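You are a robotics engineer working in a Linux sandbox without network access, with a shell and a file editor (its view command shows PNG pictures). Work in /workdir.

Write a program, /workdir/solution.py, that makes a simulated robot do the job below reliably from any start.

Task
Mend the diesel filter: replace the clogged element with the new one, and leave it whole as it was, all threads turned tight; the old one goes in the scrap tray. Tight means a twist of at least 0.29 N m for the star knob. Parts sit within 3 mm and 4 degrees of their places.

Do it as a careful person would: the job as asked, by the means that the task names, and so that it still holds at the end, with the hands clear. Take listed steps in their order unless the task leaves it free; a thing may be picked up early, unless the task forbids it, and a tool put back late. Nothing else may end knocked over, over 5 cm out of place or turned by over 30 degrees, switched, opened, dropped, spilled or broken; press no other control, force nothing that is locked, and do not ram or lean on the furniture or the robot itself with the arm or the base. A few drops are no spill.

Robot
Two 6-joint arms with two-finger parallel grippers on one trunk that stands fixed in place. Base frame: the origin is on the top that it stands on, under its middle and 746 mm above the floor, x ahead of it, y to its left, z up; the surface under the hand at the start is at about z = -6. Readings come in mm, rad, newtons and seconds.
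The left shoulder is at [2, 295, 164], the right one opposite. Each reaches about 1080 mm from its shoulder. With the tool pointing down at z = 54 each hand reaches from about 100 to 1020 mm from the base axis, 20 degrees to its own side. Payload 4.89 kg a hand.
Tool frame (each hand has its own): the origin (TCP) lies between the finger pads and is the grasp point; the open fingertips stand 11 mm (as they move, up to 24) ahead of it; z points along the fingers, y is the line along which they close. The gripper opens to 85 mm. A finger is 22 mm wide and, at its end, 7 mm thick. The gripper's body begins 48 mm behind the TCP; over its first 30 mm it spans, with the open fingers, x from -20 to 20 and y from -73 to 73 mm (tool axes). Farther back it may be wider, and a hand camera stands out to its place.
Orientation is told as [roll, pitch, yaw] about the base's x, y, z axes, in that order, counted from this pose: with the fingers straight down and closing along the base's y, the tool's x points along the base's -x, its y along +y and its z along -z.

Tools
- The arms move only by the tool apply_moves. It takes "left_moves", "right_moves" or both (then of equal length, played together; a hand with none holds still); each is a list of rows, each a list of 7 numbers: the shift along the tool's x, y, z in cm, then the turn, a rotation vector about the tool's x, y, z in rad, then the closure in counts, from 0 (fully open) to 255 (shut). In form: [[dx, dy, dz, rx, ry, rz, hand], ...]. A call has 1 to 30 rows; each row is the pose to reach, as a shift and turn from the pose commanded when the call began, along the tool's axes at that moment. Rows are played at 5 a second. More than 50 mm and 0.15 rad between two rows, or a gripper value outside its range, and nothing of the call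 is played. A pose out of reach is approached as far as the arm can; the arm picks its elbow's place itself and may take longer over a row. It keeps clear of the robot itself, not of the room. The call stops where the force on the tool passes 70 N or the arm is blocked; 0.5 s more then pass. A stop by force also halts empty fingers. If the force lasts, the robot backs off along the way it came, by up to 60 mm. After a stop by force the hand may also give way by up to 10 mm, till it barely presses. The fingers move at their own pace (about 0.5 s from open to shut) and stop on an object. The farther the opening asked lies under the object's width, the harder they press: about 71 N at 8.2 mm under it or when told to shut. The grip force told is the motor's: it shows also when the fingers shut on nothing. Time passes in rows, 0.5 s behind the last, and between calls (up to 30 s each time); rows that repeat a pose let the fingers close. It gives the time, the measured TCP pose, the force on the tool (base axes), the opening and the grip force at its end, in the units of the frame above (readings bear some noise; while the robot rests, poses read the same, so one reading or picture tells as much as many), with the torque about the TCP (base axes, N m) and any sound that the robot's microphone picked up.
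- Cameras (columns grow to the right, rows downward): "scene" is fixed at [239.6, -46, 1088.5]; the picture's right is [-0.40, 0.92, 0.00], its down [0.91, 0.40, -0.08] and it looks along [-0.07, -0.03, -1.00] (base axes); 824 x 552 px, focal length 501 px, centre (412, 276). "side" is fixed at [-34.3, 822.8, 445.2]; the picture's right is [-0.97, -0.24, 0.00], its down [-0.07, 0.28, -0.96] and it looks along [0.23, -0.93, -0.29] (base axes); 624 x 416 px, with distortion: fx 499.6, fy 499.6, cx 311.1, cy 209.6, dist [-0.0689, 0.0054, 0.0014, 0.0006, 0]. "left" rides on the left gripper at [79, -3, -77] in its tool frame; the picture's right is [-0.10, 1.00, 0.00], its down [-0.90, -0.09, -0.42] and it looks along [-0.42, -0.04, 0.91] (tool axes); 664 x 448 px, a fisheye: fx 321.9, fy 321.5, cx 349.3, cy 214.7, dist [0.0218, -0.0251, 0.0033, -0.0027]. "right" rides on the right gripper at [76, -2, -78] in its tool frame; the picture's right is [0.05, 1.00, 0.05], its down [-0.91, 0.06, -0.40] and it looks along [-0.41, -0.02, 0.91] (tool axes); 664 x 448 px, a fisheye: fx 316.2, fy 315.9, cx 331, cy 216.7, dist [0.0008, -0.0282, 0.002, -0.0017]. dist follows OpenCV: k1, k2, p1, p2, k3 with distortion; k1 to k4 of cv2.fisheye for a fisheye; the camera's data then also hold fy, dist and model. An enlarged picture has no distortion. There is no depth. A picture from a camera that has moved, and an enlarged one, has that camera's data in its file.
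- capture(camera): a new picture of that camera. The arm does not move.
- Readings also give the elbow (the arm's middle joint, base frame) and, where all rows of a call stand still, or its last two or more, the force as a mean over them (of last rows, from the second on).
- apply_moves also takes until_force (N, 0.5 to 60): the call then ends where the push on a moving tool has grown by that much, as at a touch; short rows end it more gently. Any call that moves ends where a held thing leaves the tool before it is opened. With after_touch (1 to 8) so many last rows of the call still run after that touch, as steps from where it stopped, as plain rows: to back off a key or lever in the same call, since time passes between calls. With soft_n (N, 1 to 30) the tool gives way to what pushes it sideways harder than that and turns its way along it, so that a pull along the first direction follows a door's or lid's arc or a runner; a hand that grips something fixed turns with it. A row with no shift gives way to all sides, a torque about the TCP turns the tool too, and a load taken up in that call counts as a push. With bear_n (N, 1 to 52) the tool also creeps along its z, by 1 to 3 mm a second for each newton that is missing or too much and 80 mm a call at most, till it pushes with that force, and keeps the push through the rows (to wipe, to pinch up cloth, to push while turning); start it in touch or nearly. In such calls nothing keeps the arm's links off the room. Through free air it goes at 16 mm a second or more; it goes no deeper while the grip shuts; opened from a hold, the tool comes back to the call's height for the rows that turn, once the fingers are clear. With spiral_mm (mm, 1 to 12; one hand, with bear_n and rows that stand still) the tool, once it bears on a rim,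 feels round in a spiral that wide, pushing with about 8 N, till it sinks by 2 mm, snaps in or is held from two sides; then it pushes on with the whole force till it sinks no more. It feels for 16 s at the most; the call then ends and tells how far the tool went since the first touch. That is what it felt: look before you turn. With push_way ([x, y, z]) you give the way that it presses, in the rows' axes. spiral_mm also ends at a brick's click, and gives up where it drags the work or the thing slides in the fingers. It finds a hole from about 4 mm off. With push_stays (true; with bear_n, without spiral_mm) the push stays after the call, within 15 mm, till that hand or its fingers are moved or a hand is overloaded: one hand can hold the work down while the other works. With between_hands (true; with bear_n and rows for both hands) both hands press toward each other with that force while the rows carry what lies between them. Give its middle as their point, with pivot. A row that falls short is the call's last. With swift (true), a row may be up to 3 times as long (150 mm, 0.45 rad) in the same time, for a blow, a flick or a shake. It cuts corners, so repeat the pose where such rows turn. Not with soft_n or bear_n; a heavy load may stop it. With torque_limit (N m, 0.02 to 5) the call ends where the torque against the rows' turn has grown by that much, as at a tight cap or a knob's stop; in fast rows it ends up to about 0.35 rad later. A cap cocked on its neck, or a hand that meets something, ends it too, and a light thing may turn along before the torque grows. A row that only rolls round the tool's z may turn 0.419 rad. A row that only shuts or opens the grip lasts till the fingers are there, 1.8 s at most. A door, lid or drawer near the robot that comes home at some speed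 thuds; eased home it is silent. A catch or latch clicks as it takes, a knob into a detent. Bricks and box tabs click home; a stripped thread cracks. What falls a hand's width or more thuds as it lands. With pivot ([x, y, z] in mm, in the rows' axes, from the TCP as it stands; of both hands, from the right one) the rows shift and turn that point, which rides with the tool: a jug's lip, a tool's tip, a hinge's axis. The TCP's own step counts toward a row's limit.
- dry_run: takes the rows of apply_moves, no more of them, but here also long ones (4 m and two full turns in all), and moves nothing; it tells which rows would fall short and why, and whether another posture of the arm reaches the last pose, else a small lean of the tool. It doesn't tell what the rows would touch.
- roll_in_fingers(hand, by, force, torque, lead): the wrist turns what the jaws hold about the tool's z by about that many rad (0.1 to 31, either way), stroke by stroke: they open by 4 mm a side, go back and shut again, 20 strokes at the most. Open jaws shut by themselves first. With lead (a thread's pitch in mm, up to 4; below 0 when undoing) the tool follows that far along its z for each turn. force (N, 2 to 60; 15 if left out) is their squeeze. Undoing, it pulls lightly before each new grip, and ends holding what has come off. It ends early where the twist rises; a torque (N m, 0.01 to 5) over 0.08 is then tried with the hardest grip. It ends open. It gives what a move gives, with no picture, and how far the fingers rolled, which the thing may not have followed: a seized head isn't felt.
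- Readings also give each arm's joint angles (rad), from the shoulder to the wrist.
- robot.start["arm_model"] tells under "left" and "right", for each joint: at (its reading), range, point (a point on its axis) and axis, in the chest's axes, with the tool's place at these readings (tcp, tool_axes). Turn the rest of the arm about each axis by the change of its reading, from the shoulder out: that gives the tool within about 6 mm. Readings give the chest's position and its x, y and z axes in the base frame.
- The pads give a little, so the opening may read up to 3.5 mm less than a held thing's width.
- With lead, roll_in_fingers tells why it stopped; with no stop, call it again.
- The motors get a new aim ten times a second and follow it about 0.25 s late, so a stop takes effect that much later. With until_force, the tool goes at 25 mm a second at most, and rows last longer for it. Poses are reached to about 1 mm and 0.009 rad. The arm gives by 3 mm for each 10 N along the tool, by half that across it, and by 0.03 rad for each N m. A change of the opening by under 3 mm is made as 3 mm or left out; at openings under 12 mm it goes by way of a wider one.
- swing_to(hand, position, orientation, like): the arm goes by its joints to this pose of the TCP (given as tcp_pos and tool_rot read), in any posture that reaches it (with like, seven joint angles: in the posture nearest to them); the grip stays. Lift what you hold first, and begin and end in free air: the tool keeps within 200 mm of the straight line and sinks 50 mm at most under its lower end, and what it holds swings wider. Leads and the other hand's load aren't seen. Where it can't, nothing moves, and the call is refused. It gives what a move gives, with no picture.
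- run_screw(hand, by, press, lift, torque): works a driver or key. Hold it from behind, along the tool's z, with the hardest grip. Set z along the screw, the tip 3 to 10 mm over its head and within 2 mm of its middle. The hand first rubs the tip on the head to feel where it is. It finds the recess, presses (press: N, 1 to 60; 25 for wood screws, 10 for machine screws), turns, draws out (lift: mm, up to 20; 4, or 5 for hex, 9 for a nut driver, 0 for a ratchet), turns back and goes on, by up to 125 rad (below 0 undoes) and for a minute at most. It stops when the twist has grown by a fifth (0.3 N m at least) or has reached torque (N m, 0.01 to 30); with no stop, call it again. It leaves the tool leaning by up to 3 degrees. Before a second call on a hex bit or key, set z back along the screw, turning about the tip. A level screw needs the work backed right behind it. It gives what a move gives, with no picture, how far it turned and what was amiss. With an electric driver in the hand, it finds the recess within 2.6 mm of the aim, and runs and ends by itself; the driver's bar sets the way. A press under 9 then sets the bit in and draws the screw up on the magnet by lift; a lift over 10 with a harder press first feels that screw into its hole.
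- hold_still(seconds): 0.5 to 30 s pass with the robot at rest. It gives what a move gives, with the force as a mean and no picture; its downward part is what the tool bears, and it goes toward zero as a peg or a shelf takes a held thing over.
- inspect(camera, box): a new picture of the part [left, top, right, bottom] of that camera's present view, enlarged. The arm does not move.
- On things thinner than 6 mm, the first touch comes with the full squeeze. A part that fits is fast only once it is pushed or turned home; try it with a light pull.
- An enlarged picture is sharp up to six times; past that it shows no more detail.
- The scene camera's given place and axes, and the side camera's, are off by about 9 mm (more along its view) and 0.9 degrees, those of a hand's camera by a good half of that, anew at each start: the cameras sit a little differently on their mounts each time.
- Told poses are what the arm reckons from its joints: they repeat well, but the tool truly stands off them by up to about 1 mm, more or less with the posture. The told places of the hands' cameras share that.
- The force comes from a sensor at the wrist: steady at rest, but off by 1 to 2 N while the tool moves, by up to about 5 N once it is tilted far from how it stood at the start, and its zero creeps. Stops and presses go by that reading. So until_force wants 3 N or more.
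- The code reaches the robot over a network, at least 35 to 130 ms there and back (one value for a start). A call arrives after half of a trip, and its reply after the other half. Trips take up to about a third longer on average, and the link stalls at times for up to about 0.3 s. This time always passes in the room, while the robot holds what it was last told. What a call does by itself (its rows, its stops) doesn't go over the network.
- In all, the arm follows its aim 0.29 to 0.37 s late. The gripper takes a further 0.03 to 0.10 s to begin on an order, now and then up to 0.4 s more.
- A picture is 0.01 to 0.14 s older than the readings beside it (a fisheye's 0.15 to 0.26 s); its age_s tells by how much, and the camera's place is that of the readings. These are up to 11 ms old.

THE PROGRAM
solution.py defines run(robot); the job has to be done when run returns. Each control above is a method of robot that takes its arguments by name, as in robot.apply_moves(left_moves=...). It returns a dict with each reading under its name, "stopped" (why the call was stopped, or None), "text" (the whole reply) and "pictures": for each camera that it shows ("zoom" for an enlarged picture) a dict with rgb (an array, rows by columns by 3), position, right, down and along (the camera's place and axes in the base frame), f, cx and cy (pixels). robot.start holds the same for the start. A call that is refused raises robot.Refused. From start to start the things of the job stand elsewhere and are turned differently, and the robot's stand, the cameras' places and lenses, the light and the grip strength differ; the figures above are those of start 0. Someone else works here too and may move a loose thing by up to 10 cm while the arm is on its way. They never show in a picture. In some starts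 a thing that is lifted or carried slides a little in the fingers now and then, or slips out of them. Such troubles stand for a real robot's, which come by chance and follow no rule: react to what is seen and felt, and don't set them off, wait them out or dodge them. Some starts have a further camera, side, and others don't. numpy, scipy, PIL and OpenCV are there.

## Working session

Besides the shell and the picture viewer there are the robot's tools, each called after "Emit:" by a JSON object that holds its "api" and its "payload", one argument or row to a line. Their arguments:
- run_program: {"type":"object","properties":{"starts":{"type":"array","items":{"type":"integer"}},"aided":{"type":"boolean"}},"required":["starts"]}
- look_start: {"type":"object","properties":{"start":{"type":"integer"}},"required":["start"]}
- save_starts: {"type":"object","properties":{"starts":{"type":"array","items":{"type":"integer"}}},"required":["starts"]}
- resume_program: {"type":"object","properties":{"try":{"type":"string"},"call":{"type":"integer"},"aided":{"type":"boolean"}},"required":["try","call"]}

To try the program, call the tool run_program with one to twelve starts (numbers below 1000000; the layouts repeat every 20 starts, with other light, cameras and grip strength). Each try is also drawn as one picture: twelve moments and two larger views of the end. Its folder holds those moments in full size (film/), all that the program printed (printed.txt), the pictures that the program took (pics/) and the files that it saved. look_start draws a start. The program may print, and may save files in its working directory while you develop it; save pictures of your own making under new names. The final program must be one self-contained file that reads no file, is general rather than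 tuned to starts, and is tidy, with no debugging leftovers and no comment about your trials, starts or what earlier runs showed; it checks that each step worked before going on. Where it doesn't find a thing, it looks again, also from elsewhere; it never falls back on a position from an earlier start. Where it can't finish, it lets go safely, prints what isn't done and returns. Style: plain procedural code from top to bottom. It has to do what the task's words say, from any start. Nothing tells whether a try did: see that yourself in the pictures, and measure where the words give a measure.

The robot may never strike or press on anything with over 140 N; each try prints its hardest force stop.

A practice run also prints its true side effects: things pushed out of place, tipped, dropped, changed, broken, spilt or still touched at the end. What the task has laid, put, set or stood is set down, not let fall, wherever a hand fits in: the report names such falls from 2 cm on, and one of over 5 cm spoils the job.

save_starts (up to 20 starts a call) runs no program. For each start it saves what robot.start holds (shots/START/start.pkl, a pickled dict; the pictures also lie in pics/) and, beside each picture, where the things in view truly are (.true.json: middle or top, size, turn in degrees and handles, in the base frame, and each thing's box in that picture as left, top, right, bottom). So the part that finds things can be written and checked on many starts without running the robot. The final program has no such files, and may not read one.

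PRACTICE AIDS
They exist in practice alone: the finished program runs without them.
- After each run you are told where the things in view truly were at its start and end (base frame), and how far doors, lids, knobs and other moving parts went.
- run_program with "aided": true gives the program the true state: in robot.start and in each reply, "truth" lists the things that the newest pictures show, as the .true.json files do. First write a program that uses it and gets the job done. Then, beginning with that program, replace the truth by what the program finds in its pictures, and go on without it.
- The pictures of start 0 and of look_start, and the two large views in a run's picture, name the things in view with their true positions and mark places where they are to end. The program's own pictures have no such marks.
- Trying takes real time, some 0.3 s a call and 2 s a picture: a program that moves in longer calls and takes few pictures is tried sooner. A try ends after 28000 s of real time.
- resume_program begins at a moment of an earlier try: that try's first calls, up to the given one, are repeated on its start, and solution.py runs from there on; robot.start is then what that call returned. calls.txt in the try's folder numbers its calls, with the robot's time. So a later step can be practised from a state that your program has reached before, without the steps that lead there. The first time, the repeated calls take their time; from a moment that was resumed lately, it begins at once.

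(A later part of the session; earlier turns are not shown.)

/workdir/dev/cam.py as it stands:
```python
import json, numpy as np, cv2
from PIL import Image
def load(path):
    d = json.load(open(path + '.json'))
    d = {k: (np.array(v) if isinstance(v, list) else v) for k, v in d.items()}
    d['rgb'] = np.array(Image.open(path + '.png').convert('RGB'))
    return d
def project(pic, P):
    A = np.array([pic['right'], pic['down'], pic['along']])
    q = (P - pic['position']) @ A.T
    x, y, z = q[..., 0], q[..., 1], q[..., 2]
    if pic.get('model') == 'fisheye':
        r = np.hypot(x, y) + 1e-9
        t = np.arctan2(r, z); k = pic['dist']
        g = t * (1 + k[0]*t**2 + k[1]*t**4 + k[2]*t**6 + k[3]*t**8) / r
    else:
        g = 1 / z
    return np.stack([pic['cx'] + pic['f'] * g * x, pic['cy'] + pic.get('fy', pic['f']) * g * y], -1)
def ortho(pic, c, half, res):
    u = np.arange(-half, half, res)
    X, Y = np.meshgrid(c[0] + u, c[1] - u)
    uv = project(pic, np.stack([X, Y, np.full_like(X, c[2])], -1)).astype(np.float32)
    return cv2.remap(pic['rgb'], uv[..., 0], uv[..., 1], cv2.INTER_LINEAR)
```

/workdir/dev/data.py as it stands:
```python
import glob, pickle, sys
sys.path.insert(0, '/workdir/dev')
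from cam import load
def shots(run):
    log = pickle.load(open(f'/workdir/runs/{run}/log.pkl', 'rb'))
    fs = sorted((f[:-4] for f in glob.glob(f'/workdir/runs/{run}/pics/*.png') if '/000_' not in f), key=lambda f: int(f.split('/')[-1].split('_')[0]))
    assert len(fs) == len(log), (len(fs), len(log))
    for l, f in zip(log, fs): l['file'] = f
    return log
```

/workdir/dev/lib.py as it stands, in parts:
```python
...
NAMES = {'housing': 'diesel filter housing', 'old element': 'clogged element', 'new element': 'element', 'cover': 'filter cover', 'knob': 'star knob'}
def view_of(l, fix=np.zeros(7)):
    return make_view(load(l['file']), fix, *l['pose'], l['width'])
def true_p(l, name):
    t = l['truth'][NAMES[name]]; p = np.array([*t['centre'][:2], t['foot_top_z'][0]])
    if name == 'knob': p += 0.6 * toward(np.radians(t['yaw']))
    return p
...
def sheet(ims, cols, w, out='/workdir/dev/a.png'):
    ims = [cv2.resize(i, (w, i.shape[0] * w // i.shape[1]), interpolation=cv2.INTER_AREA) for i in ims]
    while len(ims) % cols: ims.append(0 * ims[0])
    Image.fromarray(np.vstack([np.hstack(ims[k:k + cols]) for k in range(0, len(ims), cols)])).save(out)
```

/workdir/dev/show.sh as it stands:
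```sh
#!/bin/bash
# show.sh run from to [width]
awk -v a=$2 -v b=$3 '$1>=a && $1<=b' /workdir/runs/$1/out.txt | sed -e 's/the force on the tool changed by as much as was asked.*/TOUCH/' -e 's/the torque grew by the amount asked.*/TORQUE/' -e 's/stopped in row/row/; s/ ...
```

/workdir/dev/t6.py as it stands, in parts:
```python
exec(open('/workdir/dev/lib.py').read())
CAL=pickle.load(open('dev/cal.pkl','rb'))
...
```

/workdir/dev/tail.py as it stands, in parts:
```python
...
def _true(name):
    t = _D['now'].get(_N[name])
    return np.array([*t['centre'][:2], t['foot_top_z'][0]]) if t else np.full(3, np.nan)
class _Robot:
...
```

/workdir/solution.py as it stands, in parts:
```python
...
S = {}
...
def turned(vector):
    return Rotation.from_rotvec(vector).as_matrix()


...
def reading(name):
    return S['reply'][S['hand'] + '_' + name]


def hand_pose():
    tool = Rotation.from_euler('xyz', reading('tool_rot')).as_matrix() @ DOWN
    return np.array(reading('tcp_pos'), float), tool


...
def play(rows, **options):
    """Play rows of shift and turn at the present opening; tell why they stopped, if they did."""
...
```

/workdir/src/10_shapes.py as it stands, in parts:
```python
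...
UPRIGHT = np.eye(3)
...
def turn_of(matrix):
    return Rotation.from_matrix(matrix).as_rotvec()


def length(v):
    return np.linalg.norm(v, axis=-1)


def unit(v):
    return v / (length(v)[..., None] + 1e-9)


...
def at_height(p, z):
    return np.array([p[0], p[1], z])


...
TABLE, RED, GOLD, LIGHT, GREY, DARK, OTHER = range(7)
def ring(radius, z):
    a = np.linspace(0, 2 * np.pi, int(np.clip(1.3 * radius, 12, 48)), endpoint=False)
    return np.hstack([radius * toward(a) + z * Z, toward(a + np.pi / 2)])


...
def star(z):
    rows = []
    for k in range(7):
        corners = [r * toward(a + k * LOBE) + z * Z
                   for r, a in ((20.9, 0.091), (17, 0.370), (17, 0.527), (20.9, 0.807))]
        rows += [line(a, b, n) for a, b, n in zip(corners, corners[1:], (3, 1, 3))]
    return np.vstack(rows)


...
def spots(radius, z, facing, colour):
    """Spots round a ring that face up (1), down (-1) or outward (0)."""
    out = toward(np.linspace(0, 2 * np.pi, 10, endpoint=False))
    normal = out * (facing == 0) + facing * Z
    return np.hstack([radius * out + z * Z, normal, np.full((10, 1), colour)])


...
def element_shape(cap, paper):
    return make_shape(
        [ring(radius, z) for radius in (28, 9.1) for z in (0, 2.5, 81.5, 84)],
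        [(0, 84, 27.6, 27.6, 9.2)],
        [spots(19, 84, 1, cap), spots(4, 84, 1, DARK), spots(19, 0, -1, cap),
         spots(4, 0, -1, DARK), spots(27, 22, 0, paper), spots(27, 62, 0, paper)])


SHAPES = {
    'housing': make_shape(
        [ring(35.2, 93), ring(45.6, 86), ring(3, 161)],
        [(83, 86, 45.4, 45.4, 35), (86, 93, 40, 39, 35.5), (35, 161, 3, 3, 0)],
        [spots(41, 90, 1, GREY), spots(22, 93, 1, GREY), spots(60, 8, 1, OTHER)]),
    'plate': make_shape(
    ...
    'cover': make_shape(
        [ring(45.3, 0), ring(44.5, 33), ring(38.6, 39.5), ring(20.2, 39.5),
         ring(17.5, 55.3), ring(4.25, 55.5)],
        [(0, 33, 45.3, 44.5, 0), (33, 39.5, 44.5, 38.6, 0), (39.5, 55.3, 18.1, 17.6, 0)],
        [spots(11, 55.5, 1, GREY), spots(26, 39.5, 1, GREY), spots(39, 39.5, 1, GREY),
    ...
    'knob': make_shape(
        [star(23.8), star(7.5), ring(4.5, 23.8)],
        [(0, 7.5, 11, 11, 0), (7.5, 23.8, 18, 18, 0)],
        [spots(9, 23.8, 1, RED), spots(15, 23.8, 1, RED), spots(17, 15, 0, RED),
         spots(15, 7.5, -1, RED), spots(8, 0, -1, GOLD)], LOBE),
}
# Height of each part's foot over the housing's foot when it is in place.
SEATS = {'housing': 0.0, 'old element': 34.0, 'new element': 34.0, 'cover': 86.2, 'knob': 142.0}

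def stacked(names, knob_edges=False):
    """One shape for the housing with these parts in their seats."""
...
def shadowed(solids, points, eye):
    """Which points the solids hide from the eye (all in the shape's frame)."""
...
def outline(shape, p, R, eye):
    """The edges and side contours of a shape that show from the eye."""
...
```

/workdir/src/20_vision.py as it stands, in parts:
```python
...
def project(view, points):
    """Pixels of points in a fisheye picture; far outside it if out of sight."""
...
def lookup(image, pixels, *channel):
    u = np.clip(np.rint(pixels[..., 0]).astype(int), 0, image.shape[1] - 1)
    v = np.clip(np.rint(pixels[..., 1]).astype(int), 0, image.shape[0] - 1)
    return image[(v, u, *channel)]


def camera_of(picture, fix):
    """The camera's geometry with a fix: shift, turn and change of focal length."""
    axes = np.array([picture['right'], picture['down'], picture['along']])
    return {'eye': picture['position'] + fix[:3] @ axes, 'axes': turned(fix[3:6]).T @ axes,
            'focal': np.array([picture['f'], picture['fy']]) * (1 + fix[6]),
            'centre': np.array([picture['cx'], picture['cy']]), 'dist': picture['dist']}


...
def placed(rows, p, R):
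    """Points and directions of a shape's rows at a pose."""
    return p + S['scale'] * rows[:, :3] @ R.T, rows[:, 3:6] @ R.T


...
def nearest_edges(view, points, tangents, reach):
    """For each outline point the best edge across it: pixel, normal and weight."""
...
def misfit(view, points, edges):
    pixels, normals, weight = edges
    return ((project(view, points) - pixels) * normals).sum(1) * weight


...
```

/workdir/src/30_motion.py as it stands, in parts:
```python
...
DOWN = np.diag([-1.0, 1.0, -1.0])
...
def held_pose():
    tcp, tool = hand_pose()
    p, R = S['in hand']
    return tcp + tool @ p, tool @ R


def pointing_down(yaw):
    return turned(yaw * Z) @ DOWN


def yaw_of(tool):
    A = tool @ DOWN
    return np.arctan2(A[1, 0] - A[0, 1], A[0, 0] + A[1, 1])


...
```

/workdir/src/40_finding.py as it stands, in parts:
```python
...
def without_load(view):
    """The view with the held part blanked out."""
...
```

```bash
cd /workdir; sed -i "s/-e 's\/stopped in row/-e 's\/ [a-z]* joints allow[^]]*]\/\/' &/" dev/show.sh; dev/show.sh 008_start2 197 216; echo; dev/show.sh 008_start3 250 262; for r in 0 2 3 4; do echo == $r; grep -E "fit_camera" runs/008_start$r/out.txt | tail -1 | cut -c1-200;  grep -E "lower_onto|> move_part|free_spot" runs/008_start$r/out.txt | sed 's/  */ /g' | cut -d' ' -f4- | tr '\n' ';' ; echo; done
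cat > dev/exp_motion.py <<'EOF'


def run(robot):
    import pickle
    start = robot.start
    S.update(robot=robot, reply=start, opening=85, held=None, hand='left')
    out = []
    p, R = hand_pose()
    rng = np.random.default_rng(0)
    seq = []
    for ax in range(6):
        st = 0.3 if ax < 3 else 0.002
        seq += [np.eye(6)[ax] * st] * 10 + [np.eye(6)[ax] * -st] * 10
    seq += [np.array([0, 0, 0, 0, 0, 0.3])] * 2
    for k in range(25):
        d = rng.uniform(-1, 1, 6) * [20, 20, 15, .05, .05, .08]
        seq += [d, -d]
    for d in seq:
        play([d, d])
        p, R = p + R @ d[:3], R @ turned(d[3:])
        out.append((d, p, R, *hand_pose(), reading('joint angles')))
    pickle.dump(out, open('m.pkl', 'wb'))
EOF
cat src/*.py dev/exp_motion.py > solution.py
```

```text
197 366 . 5 {'uf': 8} [368.9,-238.5,62.3] [-0.002,0.005,-0.922] F [0.0,0.4,0.7] Tz 0.0 w 64.1 0.0
198 372 = search [0.9]
198 372 = see_loose knob True [ 369.73 -239.69 -2.76] [0. 0. 1.] err [0.73 0.31 1.24]
199 372 . 2 [370.3,-239.0,55.1] [-0.002,0.005,-0.93] F [0.9,-0.3,0.6] Tz 0.0 w 64.1 0.0
200 373 . 2 {'uf': 6} [370.2,-239.1,25.1] [0.003,-0.005,-0.93] F [0.9,0.1,0.1] Tz 0.02 w 64.1 0.1
201 375 = search [0.9]
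201 375 = see_loose knob True [ 369.85 -239.86 -3.42] [0. 0. 1.] err [0.85 0.14 0.58]
202 375 . 1 [370.1,-239.1,25.3] [0.003,-0.005,-0.93] F [0.7,0.0,0.5] Tz 0.01 w 36.8 60.9
203 378 . 10 [370.1,-239.2,202.6] [0.003,-0.005,-0.93] F [1.1,0.3,0.1] Tz 0.0 w 36.8 60.2
203 380 > mount
203 380 > find_filter
204 380 . 7 [482.3,-72.6,212.9] [-0.003,0.0,-0.653] F [0.6,-0.2,-0.5] Tz 0.0 w 36.8 60.6
205 382 = search [0.92]
205 382 = see_filter ['new element','cover'] True [441.72 -41.58 -0.48] err [-0.28 0.42 3.52]
205 382 = see_held knob True [-0.4 0.31 28.88] lean [-0.64 -0.14] err [-0.4 0.72 -0.02] 1
206 382 . 3 [441.8,-41.5,195.5] [0.0,-0.011,-0.653] F [1.3,-0.6,-0.2] Tz 0.01 w 36.8 60.6
207 384 = see_held knob True [-0.64 0.43 28.86] lean [-0.55 -0.31] err [-0.5 0.71 0.36] 1
208 384 . 2 [440.2,-41.1,187.9] [0.0,-0.011,-0.653] F [0.4,-0.3,0.6] Tz 0.03 w 36.8 60.8
209 385 . 2 [440.3,-41.0,187.7] [-0.009,-0.005,-0.653] F [0.2,-0.5,0.8] Tz 0.02 w 36.8 60.2
210 386 . 2 [441.8,-41.4,187.9] [-0.012,-0.014,-0.644] F [0.7,0.1,0.6] Tz 0.01 w 36.8 60.5
211 387 . 2 {'uf': 5} [440.7,-42.0,171.9] [-0.003,-0.012,-0.653] F [2.1,-2.9,0.5] Tz 0.03 w 36.8 60.5
212 389 . 12 {'uf': 4} [440.6,-41.4,164.8] [-0.007,-0.009,-0.653] F [1.4,0.3,1.1] Tz 0.02 w 36.8 60.8 | row 6: TOUCH
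213 390 = see_held knob True [ 0.15 0.8 27.98] lean [-0.97 -0.37] err [-0.22 1.44 -0.82] 0
213 390 = lower_onto False gap 7.5
213 390 > lift_off
214 390 . 2 {'uf': 10} [440.1,-41.1,164.8] [-0.007,-0.009,-0.653] F [0.4,0.6,0.4] Tz 0.0 w 36.8 60.4 | row 1: TOUCH
214 392 !! lift_off Failed("the hand did not get to [441. -41. 203.]: row 1: TOUCH
214 392 > take knob
215 392 . 3 [440.8,-41.5,203.0] [0.0,-0.009,-0.653] F [0.2,0.2,-0.5] Tz 0.01 w 36.8 61.2
215 393 > mount
215 393 > find_filter
216 393 . 3 [481.1,-71.3,212.0] [-0.004,0.003,-0.654] F [0.4,0.5,-0.1] Tz 0.0 w 36.8 60.5

250 459 . 1 [395.0,-258.0,24.7] [0.0,-0.002,-0.925] F [-0.1,-0.2,-0.1] Tz 0.01 w 40.3 48.9
251 461 . 11 [394.7,-257.7,219.7] [0.002,-0.002,-0.925] F [0.3,0.1,-1.3] Tz -0.01 w 40.3 48.5
251 464 > mount
251 464 > find_filter
252 464 . 7 [249.3,-111.7,229.2] [-0.008,0.002,-0.983] F [0.3,-0.4,-0.9] Tz -0.01 w 40.3 48.5
253 466 = search [0.89]
253 466 = see_filter ['new element','cover'] True [221.77 -70.12 -3.57] err [ 0.77 -0.12 3.43]
253 466 = see_held knob True [-1.68 0.53 31.44] lean [ 0.54 -0.17] err [-1.81 -0.7 -0.75] 1
254 466 . 3 [221.1,-69.6,210.6] [0.0,0.005,-0.981] F [0.2,-0.2,-0.2] Tz 0.01 w 40.3 48.5
255 467 = see_held knob True [-1.74 0.31 31.65] lean [ 0.63 -0.33] err [-1.58 -0.77 0.05] 1
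256 467 . 2 [221.1,-68.9,202.7] [-0.004,0.013,-0.992] F [0.2,0.1,-0.5] Tz 0.02 w 40.3 48.2
257 468 . 2 {'uf': 5} [220.6,-69.3,185.6] [-0.006,0.012,-0.982] F [-0.5,-0.4,-0.3] Tz 0.01 w 40.3 47.9
258 470 . 12 {'uf': 4} [220.4,-69.3,179.6] [-0.007,0.012,-0.983] F [0.1,0.0,0.1] Tz 0.01 w 40.3 49.1 | row 5: TOUCH
259 472 = see_held knob True [-1.22 0.38 31.08] lean [ 1.17 -0.33] err [-0.76 -0.51 -0.52] 0
259 472 = lower_onto False gap 8.6
259 472 > lift_off
260 472 . 2 {'uf': 10} [220.4,-68.5,179.4] [-0.007,0.012,-0.983] F [-0.4,0.4,-0.8] Tz 0.0 w 40.3 49.0 | row 1: TOUCH
260 473 !! lift_off Failed("the hand did not get to [220. -69. 219.]: row 1: TOUCH
260 473 > take knob
261 473 . 4 [220.9,-68.9,220.1] [-0.005,0.012,-0.983] F [0.3,0.1,-1.4] Tz -0.02 w 40.3 48.8
261 474 > mount
261 474 > find_filter
262 474 . 3 [248.6,-111.4,228.7] [-0.002,0.003,-0.991] F [-0.2,0.7,-1.0] Tz 0.0 w 40.3 47.8
== 0
 25    45    = fit_camera [-0.61 -1.42  5.81] [0.65 0.45 0.41] f 0.0022 [213.07 -53.52  -2.79] err [-0.93 -0.52  3.21] scale 0.9806 rel 0.9806
> move_part knob;= free_spot [ 255. -260. -2.79];lower_onto True gap -2.8;move_part cover;free_spot [410. 455. -2.79];lower_onto True gap -1.6;move_part old element;lower_onto True gap -1.1;move_part new element;lower_onto False gap 43.1;lower_onto False gap 11.3;lower_onto False gap 15.1;lower_onto False gap 35.1;lower_onto False gap 75.0;lower_onto False gap 75.5;lower_onto False gap 31.2;lower_onto False gap 37.4;lower_onto True gap -0.3;move_part cover;lower_onto False gap 37.7;lower_onto False gap 37.9;lower_onto True gap 1.1;move_part knob;lower_onto False gap 6.9;lower_onto False gap 6.9;lower_onto False gap 7.0;lower_onto False gap 7.1;lower_onto False gap 6.9;free_spot [ 260. -250. -2.79];lower_onto True gap -3.0;
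== 2
 25    42    = fit_camera [0.02 4.85 0.99] [ 0.06 -0.06 -0.33] f -0.0018 [440.62 -43.3   -0.48] err [ 0.62 -0.3   3.52] scale 0.9143 rel 0.9780
> move_part knob;free_spot [ 370. -240. -0.48];lower_onto True gap -2.8;move_part cover;free_spot [ 235. -190. -0.48];lower_onto True gap -1.5;move_part old element;lower_onto True gap -1.1;move_part new element;lower_onto True gap -1.0;move_part cover;lower_onto True gap 0.5;move_part knob;lower_onto False gap 7.5;lower_onto False gap 7.4;lower_onto False gap 7.2;lower_onto False gap 7.0;lower_onto False gap 7.3;free_spot [ 255. -145. -0.48];lower_onto True gap -3.2;
== 3
 25    40    = fit_camera [ 1.23 -0.27  0.38] [-1.19 -0.16  0.37] f -0.0056 [223.15 -72.22  -3.57] err [ 0.15 -0.22  3.43] scale 1.0107 rel 0.9761
> move_part knob;free_spot [ 395. -260. -3.57];lower_onto True gap -2.5;move_part cover;free_spot [345. 85. -3.57];lower_onto True gap -2.0;move_part old element;lower_onto True gap -1.2;move_part new element;lower_onto True gap -1.5;move_part cover;lower_onto False gap 38.4;lower_onto True gap -0.1;move_part knob;lower_onto False gap 8.6;lower_onto False gap 17.2;lower_onto False gap 16.8;lower_onto False gap 17.9;lower_onto False gap 8.5;lower_onto False gap 16.8;lower_onto False gap 17.0;lower_onto False gap 18.0;lower_onto False gap 8.3;lower_onto False gap 8.4;lower_onto False gap 8.3;free_spot [ 380. -245. -3.57];lower_onto True gap -2.6;
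== 4
 25    43    = fit_camera [-3.53  6.22  8.22] [-0.54 -0.26  0.34] f -0.0015 [283.11 -86.94   1.76] err [0.11 1.06 3.76] scale 1.0051 rel 0.9762
> move_part knob;free_spot [ 170. -235. 1.76];lower_onto True gap -2.5;move_part cover;free_spot [170. 55. 1.76];lower_onto True gap -2.0;move_part old element;lower_onto True gap -0.5;move_part new element;move_part cover;free_spot [170. 55. 1.76];lower_onto True gap -1.9;
```

Emit:
{"api": "run_program", "payload": {
  "starts": [0],
  "aided": true
}}

```text
start 0: the program ran to its end; ended at 207 s after 172 calls; force stops 0; side effects: none; picture: runs/009_start0/film.png
truly, at the start (base frame, mm): diesel filter housing middle [214.0, -53.0, 75.0], turned -177.0 degrees; element middle [91.0, -223.0, 36.0], turned 20.0 degrees; filter cover middle [214.0, -53.0, 109.0], turned -177.0 degrees; star knob middle [213.0, -54.0, 150.0], turned -124.0 degrees; scrap top [251.0, 182.0, -2.0], turned -93.0 degrees; leaflet middle [516.0, -66.0, 122.0], turned -92.0 degrees; diesel element carton middle [542.0, 360.0, 46.0], turned 138.0 degrees; scrap tray middle [251.0, 182.0, 11.0], turned -93.0 degrees
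truly, at the end (base frame, mm): diesel filter housing middle [214.0, -53.0, 75.0], turned -177.0 degrees; element middle [91.0, -223.0, 36.0], turned 20.0 degrees; filter cover middle [214.0, -53.0, 109.0], turned -177.0 degrees; star knob middle [213.0, -54.0, 150.0], turned -124.0 degrees; scrap top [251.0, 182.0, -2.0], turned -93.0 degrees; leaflet middle [516.0, -66.0, 122.0], turned -92.0 degrees; diesel element carton middle [542.0, 360.0, 46.0], turned 138.0 degrees; scrap tray middle [251.0, 182.0, 11.0], turned -93.0 degrees
```

```bash
cd /workdir; python3 - <<'EOF'
exec(open('dev/lib.py').read())
o=pickle.load(open('runs/009_start0/m.pkl','rb'))
p0,R0=o[0][1]-o[0][2]@o[0][0][:3],o[0][2]
for ax in range(6):
    seg=o[20*ax:20*ax+20]
    f=lambda p,R: np.append((p-p0)@R0,1000*turn_of(R0.T@R))
    print('ax',ax,'cmd',np.array([f(e[1],e[2])[ax] for e in seg]).round(1)); print('     got',np.array([f(e[3],e[4])[ax] for e in seg]).round(1))
E=np.array([np.append(e[3]-e[1],1000*turn_of(e[4]@e[2].T)) for e in o[122:]])
print(E[:12].round(1)); print(E.mean(0),E.std(0),np.abs(E).max(0))
EOF
```

```text
ax 0 cmd [0.3 0.6 0.9 1.2 1.5 1.8 2.1 2.4 2.7 3.  2.7 2.4 2.1 1.8 1.5 1.2 0.9 0.6 0.3 0. ]
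     got [ 0.   0.   0.7  0.7  0.7  1.9  1.8  1.8  2.8  2.8  2.8  2.8  1.6  1.6  1.6  1.6  0.8  0.8  0.4 -0.5]
ax 1 cmd [0.3 0.6 0.9 1.2 1.5 1.8 2.1 2.4 2.7 3.  2.7 2.4 2.1 1.8 1.5 1.2 0.9 0.6 0.3 0. ]
     got [0.1 0.7 0.7 0.7 0.7 1.6 1.5 1.9 2.9 2.9 2.9 2.3 2.4 2.4 1.5 1.6 1.6 0.4 0.4 0.4]
ax 2 cmd [0.3 0.6 0.9 1.2 1.5 1.8 2.1 2.4 2.7 3.  2.7 2.4 2.1 1.8 1.5 1.2 0.9 0.6 0.3 0. ]
     got [-0.2  1.   1.1  1.1  1.1  2.   2.   2.   3.1  3.1  3.1  2.1  2.   2.   2.   1.1  1.1  1.1  0.2  0.2]
ax 3 cmd [ 2.  4.  6.  8. 10. 12. 14. 16. 18. 20. 18. 16. 14. 12. 10.  8.  6.  4.  2.  0.]
     got [ 0.  0.  0.  7.  7.  7.  7. 16. 16. 16. 16. 16. 16. 16. 16.  7.  7.  7.  7.  0.]
ax 4 cmd [ 2.  4.  6.  8. 10. 12. 14. 16. 18. 20. 18. 16. 14. 12. 10.  8.  6.  4.  2. -0.]
     got [ 1.  1.  1.  9.  9.  9.  9. 15. 15. 15. 15. 15. 15. 15. 15.  7.  7.  7.  7.  0.]
ax 5 cmd [ 2.  4.  6.  8. 10. 12. 14. 16. 18. 20. 18. 16. 14. 12. 10.  8.  6.  4.  2.  0.]
     got [ 0.  0.  8.  8.  8.  8.  8. 17. 17. 17. 17. 17. 17.  9.  9.  9.  9.  9.  0.  0.]
[[-0.1 -0.5  0.   2.2 -2.5 -1.8]
 [ 0.6  0.1  0.1  4.8  0.5 -0. ]
 [ 0.2 -0.2 -0.3  0.7 -0.7 -2.9]
 [-0.3  0.2  0.4  4.8  0.5  3. ]
 [ 0.6 -0.1 -0.3  1.7 -1.6 -1. ]
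 [ 0.1  0.6  0.1  4.8  0.5  2. ]
 [-0.4  0.1 -0.2 -2.  -1.5  0.3]
 [-0.5 -0.1 -0.5  3.1  1.6 -2. ]
 [ 0.1 -0.1 -0.3  1.2  1.8  1.5]
 [-0.1 -0.  -0.2  1.2  0.6 -2. ]
 [-0.2 -0.2  0.   0.8 -0.3  0.7]
 [-0.   0.1 -0.   0.4  1.1  2. ]]
[ 0.09 -0.    0.06  0.66  0.28 -0.2 ] [0.26 0.27 0.25 2.52 1.86 2.28] [0.66 0.62 0.58 6.   5.25 5.  ]
```

```bash
cd /workdir; cat >> dev/lib.py <<'EOF'
def caps(run):
    """captures of a run made with dev/tail.py"""
    log = pickle.load(open(f'/workdir/runs/{run}/log.pkl', 'rb'))
    fs = sorted((f[:-4] for f in glob.glob(f'/workdir/runs/{run}/pics/*.png') if '/000_' not in f), key=lambda f: int(f.split('/')[-1].split('_')[0]))
    out = []
    for e in log:
        if e['kind'] != 'capture': r = e['reply']; continue
        h = e['camera']
        e['pose'] = (np.array(r[h + '_tcp_pos'], float), Rotation.from_euler('xyz', r[h + '_tool_rot']).as_matrix() @ DOWN); e['width'] = r[h + '_width']; e['run'] = run
        out.append(e)
    for e, f in zip(out[::-1], fs[::-1]): e['file'] = f
    return [e for e in out if 'file' in e]
def restore(e):
    import copy
    S.clear(); S.update(copy.deepcopy(e['S']))
    return view_of(e, S['fixes'][S['hand']])
def true_scale(L):
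    t = next(l['truth'][NAMES['housing']] for l in L if NAMES['housing'] in l['truth'])
    return sum(t['size']) / (169 + 149 + 161)
EOF
sed -i 's/    if name == .knob.: p += 0.6.*/    if name == "knob": p -= 1.2 * toward(np.radians(t["yaw"]))/' dev/lib.py
cat > dev/t7.py <<'EOF'
exec(open('/workdir/dev/lib.py').read())
A=[]
for run in ['008_start%d'%k for k in (0,2,3,4)]:
    for l in caps(run):
        T=l['truth']
        if 'knob' in l['S']['stack'] and 'star knob' in T and NAMES['housing'] in T:
            d=np.subtract(T['star knob']['centre'],T[NAMES['housing']]['centre']); A.append(d@turned(np.radians(T['star knob']['yaw'])*Z))
print(np.mean(np.unique(np.round(A,3),axis=0),0))
import json
R=[]
for st in range(20):
    T={}
    for f in glob.glob(f'/workdir/shots/{st}/pics/*.true.json'):
        d=json.load(open(f))
        for t in (d if isinstance(d,list) else d.get('things',[])): T[t['name']]=t
    h,c,k,e=(T.get(NAMES[n]) for n in('housing','cover','knob','new element'))
    s=sum(h['size'])/(169+149+161); z=h['foot_top_z'][0]
    if c and k: R.append(np.array([*h['size'],*(np.array(c['foot_top_z'])-z),*c['size'],*(np.array(k['foot_top_z'])-z),*k['size'],*e['size']])/s)
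R=np.array(R); print(R.mean(0)); print(R.std(0)); print(np.sort(R[:,9]))
EOF
python3 dev/t7.py
```

```text
[ 1.01 -0.02 77.85]
[169.09 149.1  160.82  86.41 142.21  88.22  88.22  55.65 143.07 166.96  38.6   39.84  23.98  55.65  55.65  84.43]
[0.21 0.17 0.24 0.5  0.48 0.31 0.31 0.3  0.68 0.92 0.32 0.3  0.26 0.3  0.3  0.36]
[165.4  165.4  165.47 166.14 166.36 166.36 166.44 166.86 166.92 166.97 167.02 167.07 167.09 167.41 167.49 167.85 168.   168.11 168.27 168.63]
```

```bash
cd /workdir; sed -i 's/p -= 1.2 \* toward/p -= 1.0 * toward/' dev/lib.py
cat > dev/ba.py <<'EOF'
exec(open('/workdir/dev/lib.py').read())
import scipy.sparse as sp, scipy.sparse.linalg as spl
# groups: (part, label) -> dr, dz
G={}
def gid(k): return G.setdefault(k,len(G))
def labelled(name):
    sh=SHAPES[name]; key='element' if 'element' in name else name; e=sh['edges']
    r=length(e[:,:2]); lab=[(key,'star' if (name=='knob' and a>10) else round(float(a),1),round(float(z),1)) for a,z in zip(r,e[:,2])]
    return np.array([gid(k) for k in lab])
def rows_of(names,seated,p,R,eye):
    sh=stacked(names[1:],True) if seated else SHAPES[names[0]]
    g=np.concatenate([labelled(n) for n in names]); part=np.concatenate([[k]*len(SHAPES[n]['edges']) for k,n in enumerate(names)])
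    e=(eye-p)@R/S['scale']; vis=~shadowed(sh['solids'],sh['edges'][:,:3],e)
    rows,g,part=sh['edges'][vis],g[vis],part[vis]
    if not seated:
        o=outline(sh,p,R,eye)[vis.sum():]
        if len(o): rows=np.vstack([rows,o]); g=np.append(g,[gid(('element' if 'element' in names[0] else names[0],'side',0))]*len(o)); part=np.append(part,[0]*len(o))
    return rows,g,np.array(names)[part]
P=[];SD=[]
def new(n,sd):
    i=np.arange(len(P),len(P)+n); P.extend([0.]*n); SD.extend(np.broadcast_to(sd,n)); return i
obs=[];starts=[]
seatp=new(2,[.5,.15])
for run in sys.argv[1:]:
    L=caps(run); s=true_scale(L); S['scale']=s
    fix0=L[-1]['S']['fixes']['left']; ifix=new(7,[5,5,5,.02,.02,.02,.01]); ioff=new(3,.6); isc=new(1,.0012); starts.append((run,fix0,ifix,ioff,isc))
    seen={}; count={}
    for l in L[3:]:
        st=l['S']; T=l['truth']; inst=[]
        if NAMES['housing'] in T and length((true_p(l,'housing')-l['pose'][0])[:2])<75 and all(length((true_p(l,n)-true_p(l,'housing'))[:2])<3 for n in st['stack'] if NAMES[n] in T) and (not st['stack'] or NAMES[st['stack'][-1]] in T) and ('find_filter' in l['label'] or not st['held']):
            inst.append((['housing']+st['stack'],True,'housing'))
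        if st['held'] and NAMES[st['held']] in T and 'lower_onto' not in l['label']: inst.append(([st['held']],False,st['held']))
        if 'pick_up' in l['label']:
            inst+=[([n],False,n) for n in st['places'] if NAMES[n] in T and length((true_p(l,n)-l['pose'][0])[:2])<30 and T[NAMES[n]]['tilt']<2]
        v=None
        for names,seated,ref in inst:
            kk=(tuple(names),ref==st['held'],'calibrate' in l['label']); count[kk]=count.get(kk,0)+1
            if count[kk]>(8 if kk[2] else 3): continue
            if v is None: v=view_of(l,fix0); v={k:v[k] for k in v if k not in('colours','directions')}
            p=true_p(l,ref); R=turned(np.radians(T['star knob']['yaw']+20.7)*Z) if 'knob' in names else UPRIGHT
            w=v; held=ref==st['held']
            if held:
                A=l['pose'][1]@pointing_down(yaw_of(l['pose'][1])).T; R=A@R; h=SHAPES[ref]['height']*s/2
                p=at_height(p,np.mean(T[NAMES[ref]]['foot_top_z']))-R[:,2]*h
            elif st['held']:
                S.update({k:st[k] for k in('held','in hand','reply','hand')}); w=without_load(v)
            key=(ref,*p.round(1))
            if key not in seen: seen[key]=new(6,[.35,.35,.3,.005 if held else 1e-5,.005 if held else 1e-5,1e-5])
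            gap=true_p(l,'knob')[2]-p[2]-SEATS['knob']*s if seated and 'knob' in names else 0
            kkey=(key,T['star knob']['yaw']) if 'knob' in names else None
            if kkey not in seen: seen[kkey]=new(2,[.4,.02])
            rows,g,part=rows_of(names,seated,p,R,v['eye'])
            obs.append(dict(v=w,p=p,R=R,rows=rows,g=g,part=part,seated=seated,gap=gap,s=s,fix0=fix0,idx=np.concatenate([ifix,ioff,isc,seen[key],seen[kkey],seatp])))
ig=new(2*len(G),1.5); P=np.array(P); SD=np.array(SD)
def model(o,y,d):
    rows=o['rows'].copy(); rows[:,:2]+=unit(rows[:,:2])*d[:,:1]; rows[:,2]+=d[:,1]
    if o['seated']:
        rows[:,2]+=(o['part']=='knob')*(o['gap']+y[17])+np.char.endswith(o['part'],'element')*y[19]+(o['part']=='cover')*y[20]
    S['scale']=o['s']*(1+y[10]); cam={**o['v'],**camera_of(o['v']['picture'],o['fix0']+y[:7])}
    return cam,*placed(rows,o['p']+y[7:10]+y[11:14],turned(y[14:17])@turned(y[18]*Z)@o['R'])
for it,reach in enumerate((4,3.5,3,2.5,2,2,1.5,1.5,1.5)):
    H=np.diag(1/SD**2); b=P/SD**2; stat=np.zeros((len(G),4))
    for o in obs:
        y=P[o['idx']]; d=P[ig].reshape(-1,2)[o['g']]
        cam,pts,tan=model(o,y,d); e=nearest_edges(cam,pts,tan,reach); f=lambda y,d: misfit(*model(o,y,d)[:2],e)
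        r=f(y,d); J=np.zeros((len(r),len(y)+len(ig)))
        for k in range(len(y)): J[:,k]=(f(y+1e-5*np.eye(len(y))[k],d)-r)/1e-5
        for k in range(2): J[np.arange(len(r)),len(y)+2*o['g']+k]=(f(y,d+1e-5*np.eye(2)[k])-r)/1e-5
        w=1/(1+(r/.6)**2)/.8**2; i=np.concatenate([o['idx'],ig]); H[np.ix_(i,i)]+=J.T@(J*w[:,None]); b[i]+=J.T@(w*r)
        np.add.at(stat,o['g'],np.stack([lookup(cam['seen'],project(cam,pts)),e[2],r**2,e[2]**2],1))
    P-=np.linalg.solve(H,b)
C=np.sqrt(np.diag(np.linalg.inv(H)))
print(len(obs),'seats',P[seatp])
for k,i in sorted(G.items(),key=str): print(k,P[ig][2*i:2*i+2],'sd',C[ig][2*i:2*i+2],'n %d w %.2f rms %.2f'%(stat[i,0],stat[i,1]/max(stat[i,0],1),np.sqrt(stat[i,2]/(stat[i,3]+1e-9))))
for run,f0,a,b_,c in starts: print(run,(f0+P[a])[:3],'d',P[a][:3],'f %.4f'%(f0+P[a])[6],'off',P[b_],'sc %.4f'%P[c][0])
EOF
timeout 550 python3 dev/ba.py 008_start0 008_start2 008_start3 008_start4
```

```text
146 seats [-0.    0.34]
('cover', 'side', 0) [-0.58 -0.01] sd [0.06 1.5 ] n 240 w 0.96 rms 0.69
('cover', 17.5, 55.3) [-0.3   1.14] sd [0.02 0.25] n 1123 w 0.83 rms 0.89
('cover', 20.2, 39.5) [-0.37  0.32] sd [0.02 0.25] n 1176 w 0.81 rms 0.55
('cover', 38.6, 39.5) [-0.86  0.32] sd [0.03 0.24] n 3407 w 0.87 rms 0.49
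('cover', 4.2, 55.5) [-0.08  0.28] sd [0.02 0.25] n 400 w 0.98 rms 0.55
('cover', 44.5, 33.0) [-0.96 -0.14] sd [0.03 0.25] n 3317 w 0.90 rms 0.47
('cover', 45.3, 0.0) [-0.74  0.48] sd [0.04 0.31] n 1017 w 0.97 rms 0.45
('element', 'side', 0) [-0.67  0.  ] sd [0.03 1.5 ] n 698 w 0.99 rms 0.61
('element', 28.0, 0.0) [-0.67 -0.42] sd [0.06 0.37] n 502 w 0.97 rms 0.87
('element', 28.0, 2.5) [-0.63 -2.74] sd [0.06 0.37] n 499 w 0.97 rms 0.88
('element', 28.0, 81.5) [-0.14 -0.75] sd [0.03 0.26] n 767 w 0.98 rms 0.71
('element', 28.0, 84.0) [-0.22 -0.64] sd [0.03 0.25] n 1186 w 0.93 rms 0.72
('element', 9.1, 0.0) [ 0.8 -0.1] sd [0.32 1.47] n 40 w 0.42 rms 1.16
('element', 9.1, 2.5) [ 0.63 -0.08] sd [0.31 1.47] n 42 w 0.45 rms 1.16
('element', 9.1, 81.5) [-0.18  1.59] sd [0.05 0.26] n 274 w 0.98 rms 0.75
('element', 9.1, 84.0) [-0.31 -0.73] sd [0.02 0.25] n 452 w 0.98 rms 0.68
('housing', 3.0, 161.0) [0.01 0.23] sd [0.03 0.31] n 384 w 0.99 rms 0.68
('housing', 35.2, 93.0) [-0.79  1.37] sd [0.05 0.37] n 798 w 1.00 rms 0.38
('housing', 45.6, 86.0) [-1.02  1.3 ] sd [0.03 0.26] n 1523 w 0.98 rms 0.44
('knob', 'star', 23.8) [-0.44 -0.08] sd [0.02 0.25] n 2978 w 0.98 rms 0.45
('knob', 'star', 7.5) [0.27 1.48] sd [0.03 0.26] n 1211 w 0.85 rms 0.71
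('knob', 4.5, 23.8) [-0.17 -0.73] sd [0.02 0.25] n 756 w 0.98 rms 0.76
008_start0 [-0.64 -0.79  6.1 ] d [-0.03  0.63  0.29] f 0.0003 off [-0.78 -0.59 -0.15] sc 0.0029
008_start2 [ 0.49  4.59 -0.01] d [ 0.47 -0.25 -1.  ] f 0.0018 off [ 0.15  0.05 -0.09] sc -0.0005
008_start3 [ 1.6   0.49 -1.28] d [ 0.37  0.76 -1.65] f 0.0023 off [ 0.32 -0.08  0.29] sc -0.0003
008_start4 [-3.49  6.43  7.84] d [ 0.04  0.21 -0.38] f -0.0002 off [-0.28  0.87  0.22] sc -0.0007
```

```bash
cd /workdir; python3 - <<'EOF'
p='src/10_shapes.py'; s=open(p).read()
s=s.replace("""        [ring(radius, z) for radius in (28, 9.1) for z in (0, 2.5, 81.5, 84)],
        [(0, 84, 27.6, 27.6, 9.2)],""","""        [ring(27.8, 83.5), ring(27.8, 80.8), ring(8.8, 83.5), ring(27.4, 0), ring(8.8, 0)],
        [(0, 83.5, 27, 27, 0)],""")
s=s.replace("""        [ring(35.2, 93), ring(45.6, 86), ring(3, 161)],
        [(83, 86, 45.4, 45.4, 35), (86, 93, 40, 39, 35.5), (35, 161, 3, 3, 0)],""","""        [ring(34.4, 94.4), ring(44.6, 87.3), ring(3, 161)],
        [(83, 87, 44.4, 44.4, 34.5), (87, 94, 39, 38, 34.7), (35, 161, 3, 3, 0)],""")
s=s.replace("""        [ring(45.3, 0), ring(44.5, 33), ring(38.6, 39.5), ring(20.2, 39.5),
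         ring(17.5, 55.3), ring(4.25, 55.5)],
        [(0, 33, 45.3, 44.5, 0), (33, 39.5, 44.5, 38.6, 0), (39.5, 55.3, 18.1, 17.6, 0)],""","""        [ring(44.6, 0.5), ring(43.6, 32.9), ring(37.75, 39.8), ring(19.85, 39.8),
         ring(17.2, 56), ring(4.15, 55.8)],
        [(0, 32.9, 44.6, 43.7, 0), (32.9, 39.8, 43.6, 37.7, 0), (39.8, 55.8, 17.8, 17.2, 0)],""")
s=s.replace("((20.9, 0.091), (17, 0.370), (17, 0.527), (20.9, 0.807))","((20.5, 0.091), (16.6, 0.370), (16.6, 0.527), (20.5, 0.807))")
s=s.replace("[star(23.8), star(7.5), ring(4.5, 23.8)]","[star(23.8), star(9), ring(4.3, 23.3)]")
s=s.replace("[(0, 7.5, 11, 11, 0), (7.5, 23.8, 18, 18, 0)]","[(0, 9, 11, 11, 0), (9, 23.8, 17.6, 17.6, 0)]").replace("spots(15, 7.5, -1, RED)","spots(15, 9, -1, RED)")
s=s.replace("'cover': 86.2, 'knob': 142.0","'cover': 86.5, 'knob': 142.3")
open(p,'w').write(s)
EOF
timeout 550 python3 dev/ba.py 008_start0 008_start2 008_start3 008_start4
cat > dev/t8.py <<'EOF'
exec(open('/workdir/dev/lib.py').read())
ims=[]
def crop(v,c,r=75):
    u=project(v,c); return cv2.resize(cv2.getRectSubPix(v['picture']['rgb'],(2*r,2*r),(float(u[0]),float(u[1]))),(600,600),interpolation=cv2.INTER_CUBIC)
L=caps('008_start3')
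for f,c,r in ((lambda l:l['S']['held']=='new element',60,130),(lambda l:l['S']['held']=='knob',20,75),(lambda l:l['S']['held']=='cover',50,110)):
    l=next(l for l in L if f(l)); v=restore(l); p,R=held_pose(); ims.append(crop(v,p+c*Z,r))
for f,c,r in ((lambda l:l['S']['held']=='new element',100,90),(lambda l:l['S']['stack']==['new element'],110,110),(lambda l:l['S']['stack']==['new element','cover'],140,110)):
    l=next(l for l in L if f(l)); v=restore(l); ims.append(crop(v,S['housing']+c*Z,r))
sheet(ims,3,520)
EOF
python3 dev/t8.py
```

```text
146 seats [-0.05  0.06]
('cover', 'side', 0) [0.13 0.  ] sd [0.06 1.5 ] n 240 w 0.97 rms 0.69
('cover', 17.2, 56.0) [-0.05  0.49] sd [0.02 0.25] n 1136 w 0.83 rms 0.88
('cover', 19.8, 39.8) [-0.03  0.03] sd [0.06 0.32] n 133 w 0.79 rms 0.49
('cover', 19.9, 39.8) [-0.03  0.12] sd [0.03 0.25] n 1001 w 0.81 rms 0.56
('cover', 37.7, 39.8) [0.02 0.09] sd [0.05 0.28] n 146 w 0.87 rms 0.48
('cover', 37.8, 39.8) [-0.    0.16] sd [0.03 0.24] n 3257 w 0.86 rms 0.49
('cover', 4.2, 55.8) [0.02 0.13] sd [0.02 0.25] n 400 w 0.98 rms 0.54
('cover', 43.6, 32.9) [-0.05  0.08] sd [0.03 0.24] n 3302 w 0.90 rms 0.47
('cover', 44.6, 0.5) [0.   0.29] sd [0.04 0.3 ] n 1045 w 0.97 rms 0.45
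('element', 'side', 0) [-0.07  0.  ] sd [0.03 1.5 ] n 649 w 0.99 rms 0.62
('element', 27.4, 0.0) [-0.02 -0.49] sd [0.06 0.37] n 498 w 0.97 rms 0.88
('element', 27.8, 80.8) [ 0.13 -0.05] sd [0.03 0.26] n 824 w 0.97 rms 0.73
('element', 27.8, 83.5) [-0.01 -0.3 ] sd [0.03 0.25] n 1186 w 0.93 rms 0.71
('element', 8.8, 0.0) [0. 0.] sd [1.5 1.5] n 0 w 0.00 rms 0.00
('element', 8.8, 83.5) [-0.   -0.39] sd [0.02 0.26] n 452 w 0.98 rms 0.69
('housing', 3.0, 161.0) [0.01 0.38] sd [0.03 0.31] n 384 w 0.99 rms 0.68
('housing', 34.4, 94.4) [0.02 0.13] sd [0.05 0.38] n 777 w 1.00 rms 0.38
('housing', 44.6, 87.3) [-0.01  0.15] sd [0.03 0.26] n 1491 w 0.98 rms 0.42
('knob', 'star', 23.8) [-0.04  0.  ] sd [0.02 0.25] n 2977 w 0.98 rms 0.45
('knob', 'star', 9.0) [ 0.63 -0.  ] sd [0.04 0.26] n 1226 w 0.84 rms 0.71
('knob', 4.3, 23.3) [ 0.02 -0.16] sd [0.02 0.25] n 756 w 0.98 rms 0.76
008_start0 [-0.63 -0.8   6.15] d [-0.02  0.63  0.33] f -0.0000 off [-0.78 -0.61 -0.21] sc 0.0028
008_start2 [0.49 4.62 0.04] d [ 0.47 -0.23 -0.95] f 0.0016 off [ 0.17  0.03 -0.15] sc -0.0007
008_start3 [ 1.59  0.48 -1.18] d [ 0.36  0.75 -1.55] f 0.0019 off [ 0.32 -0.08  0.23] sc -0.0005
008_start4 [-3.52  6.44  7.92] d [ 0.02  0.23 -0.3 ] f -0.0005 off [-0.27  0.87  0.15] sc -0.0009
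```

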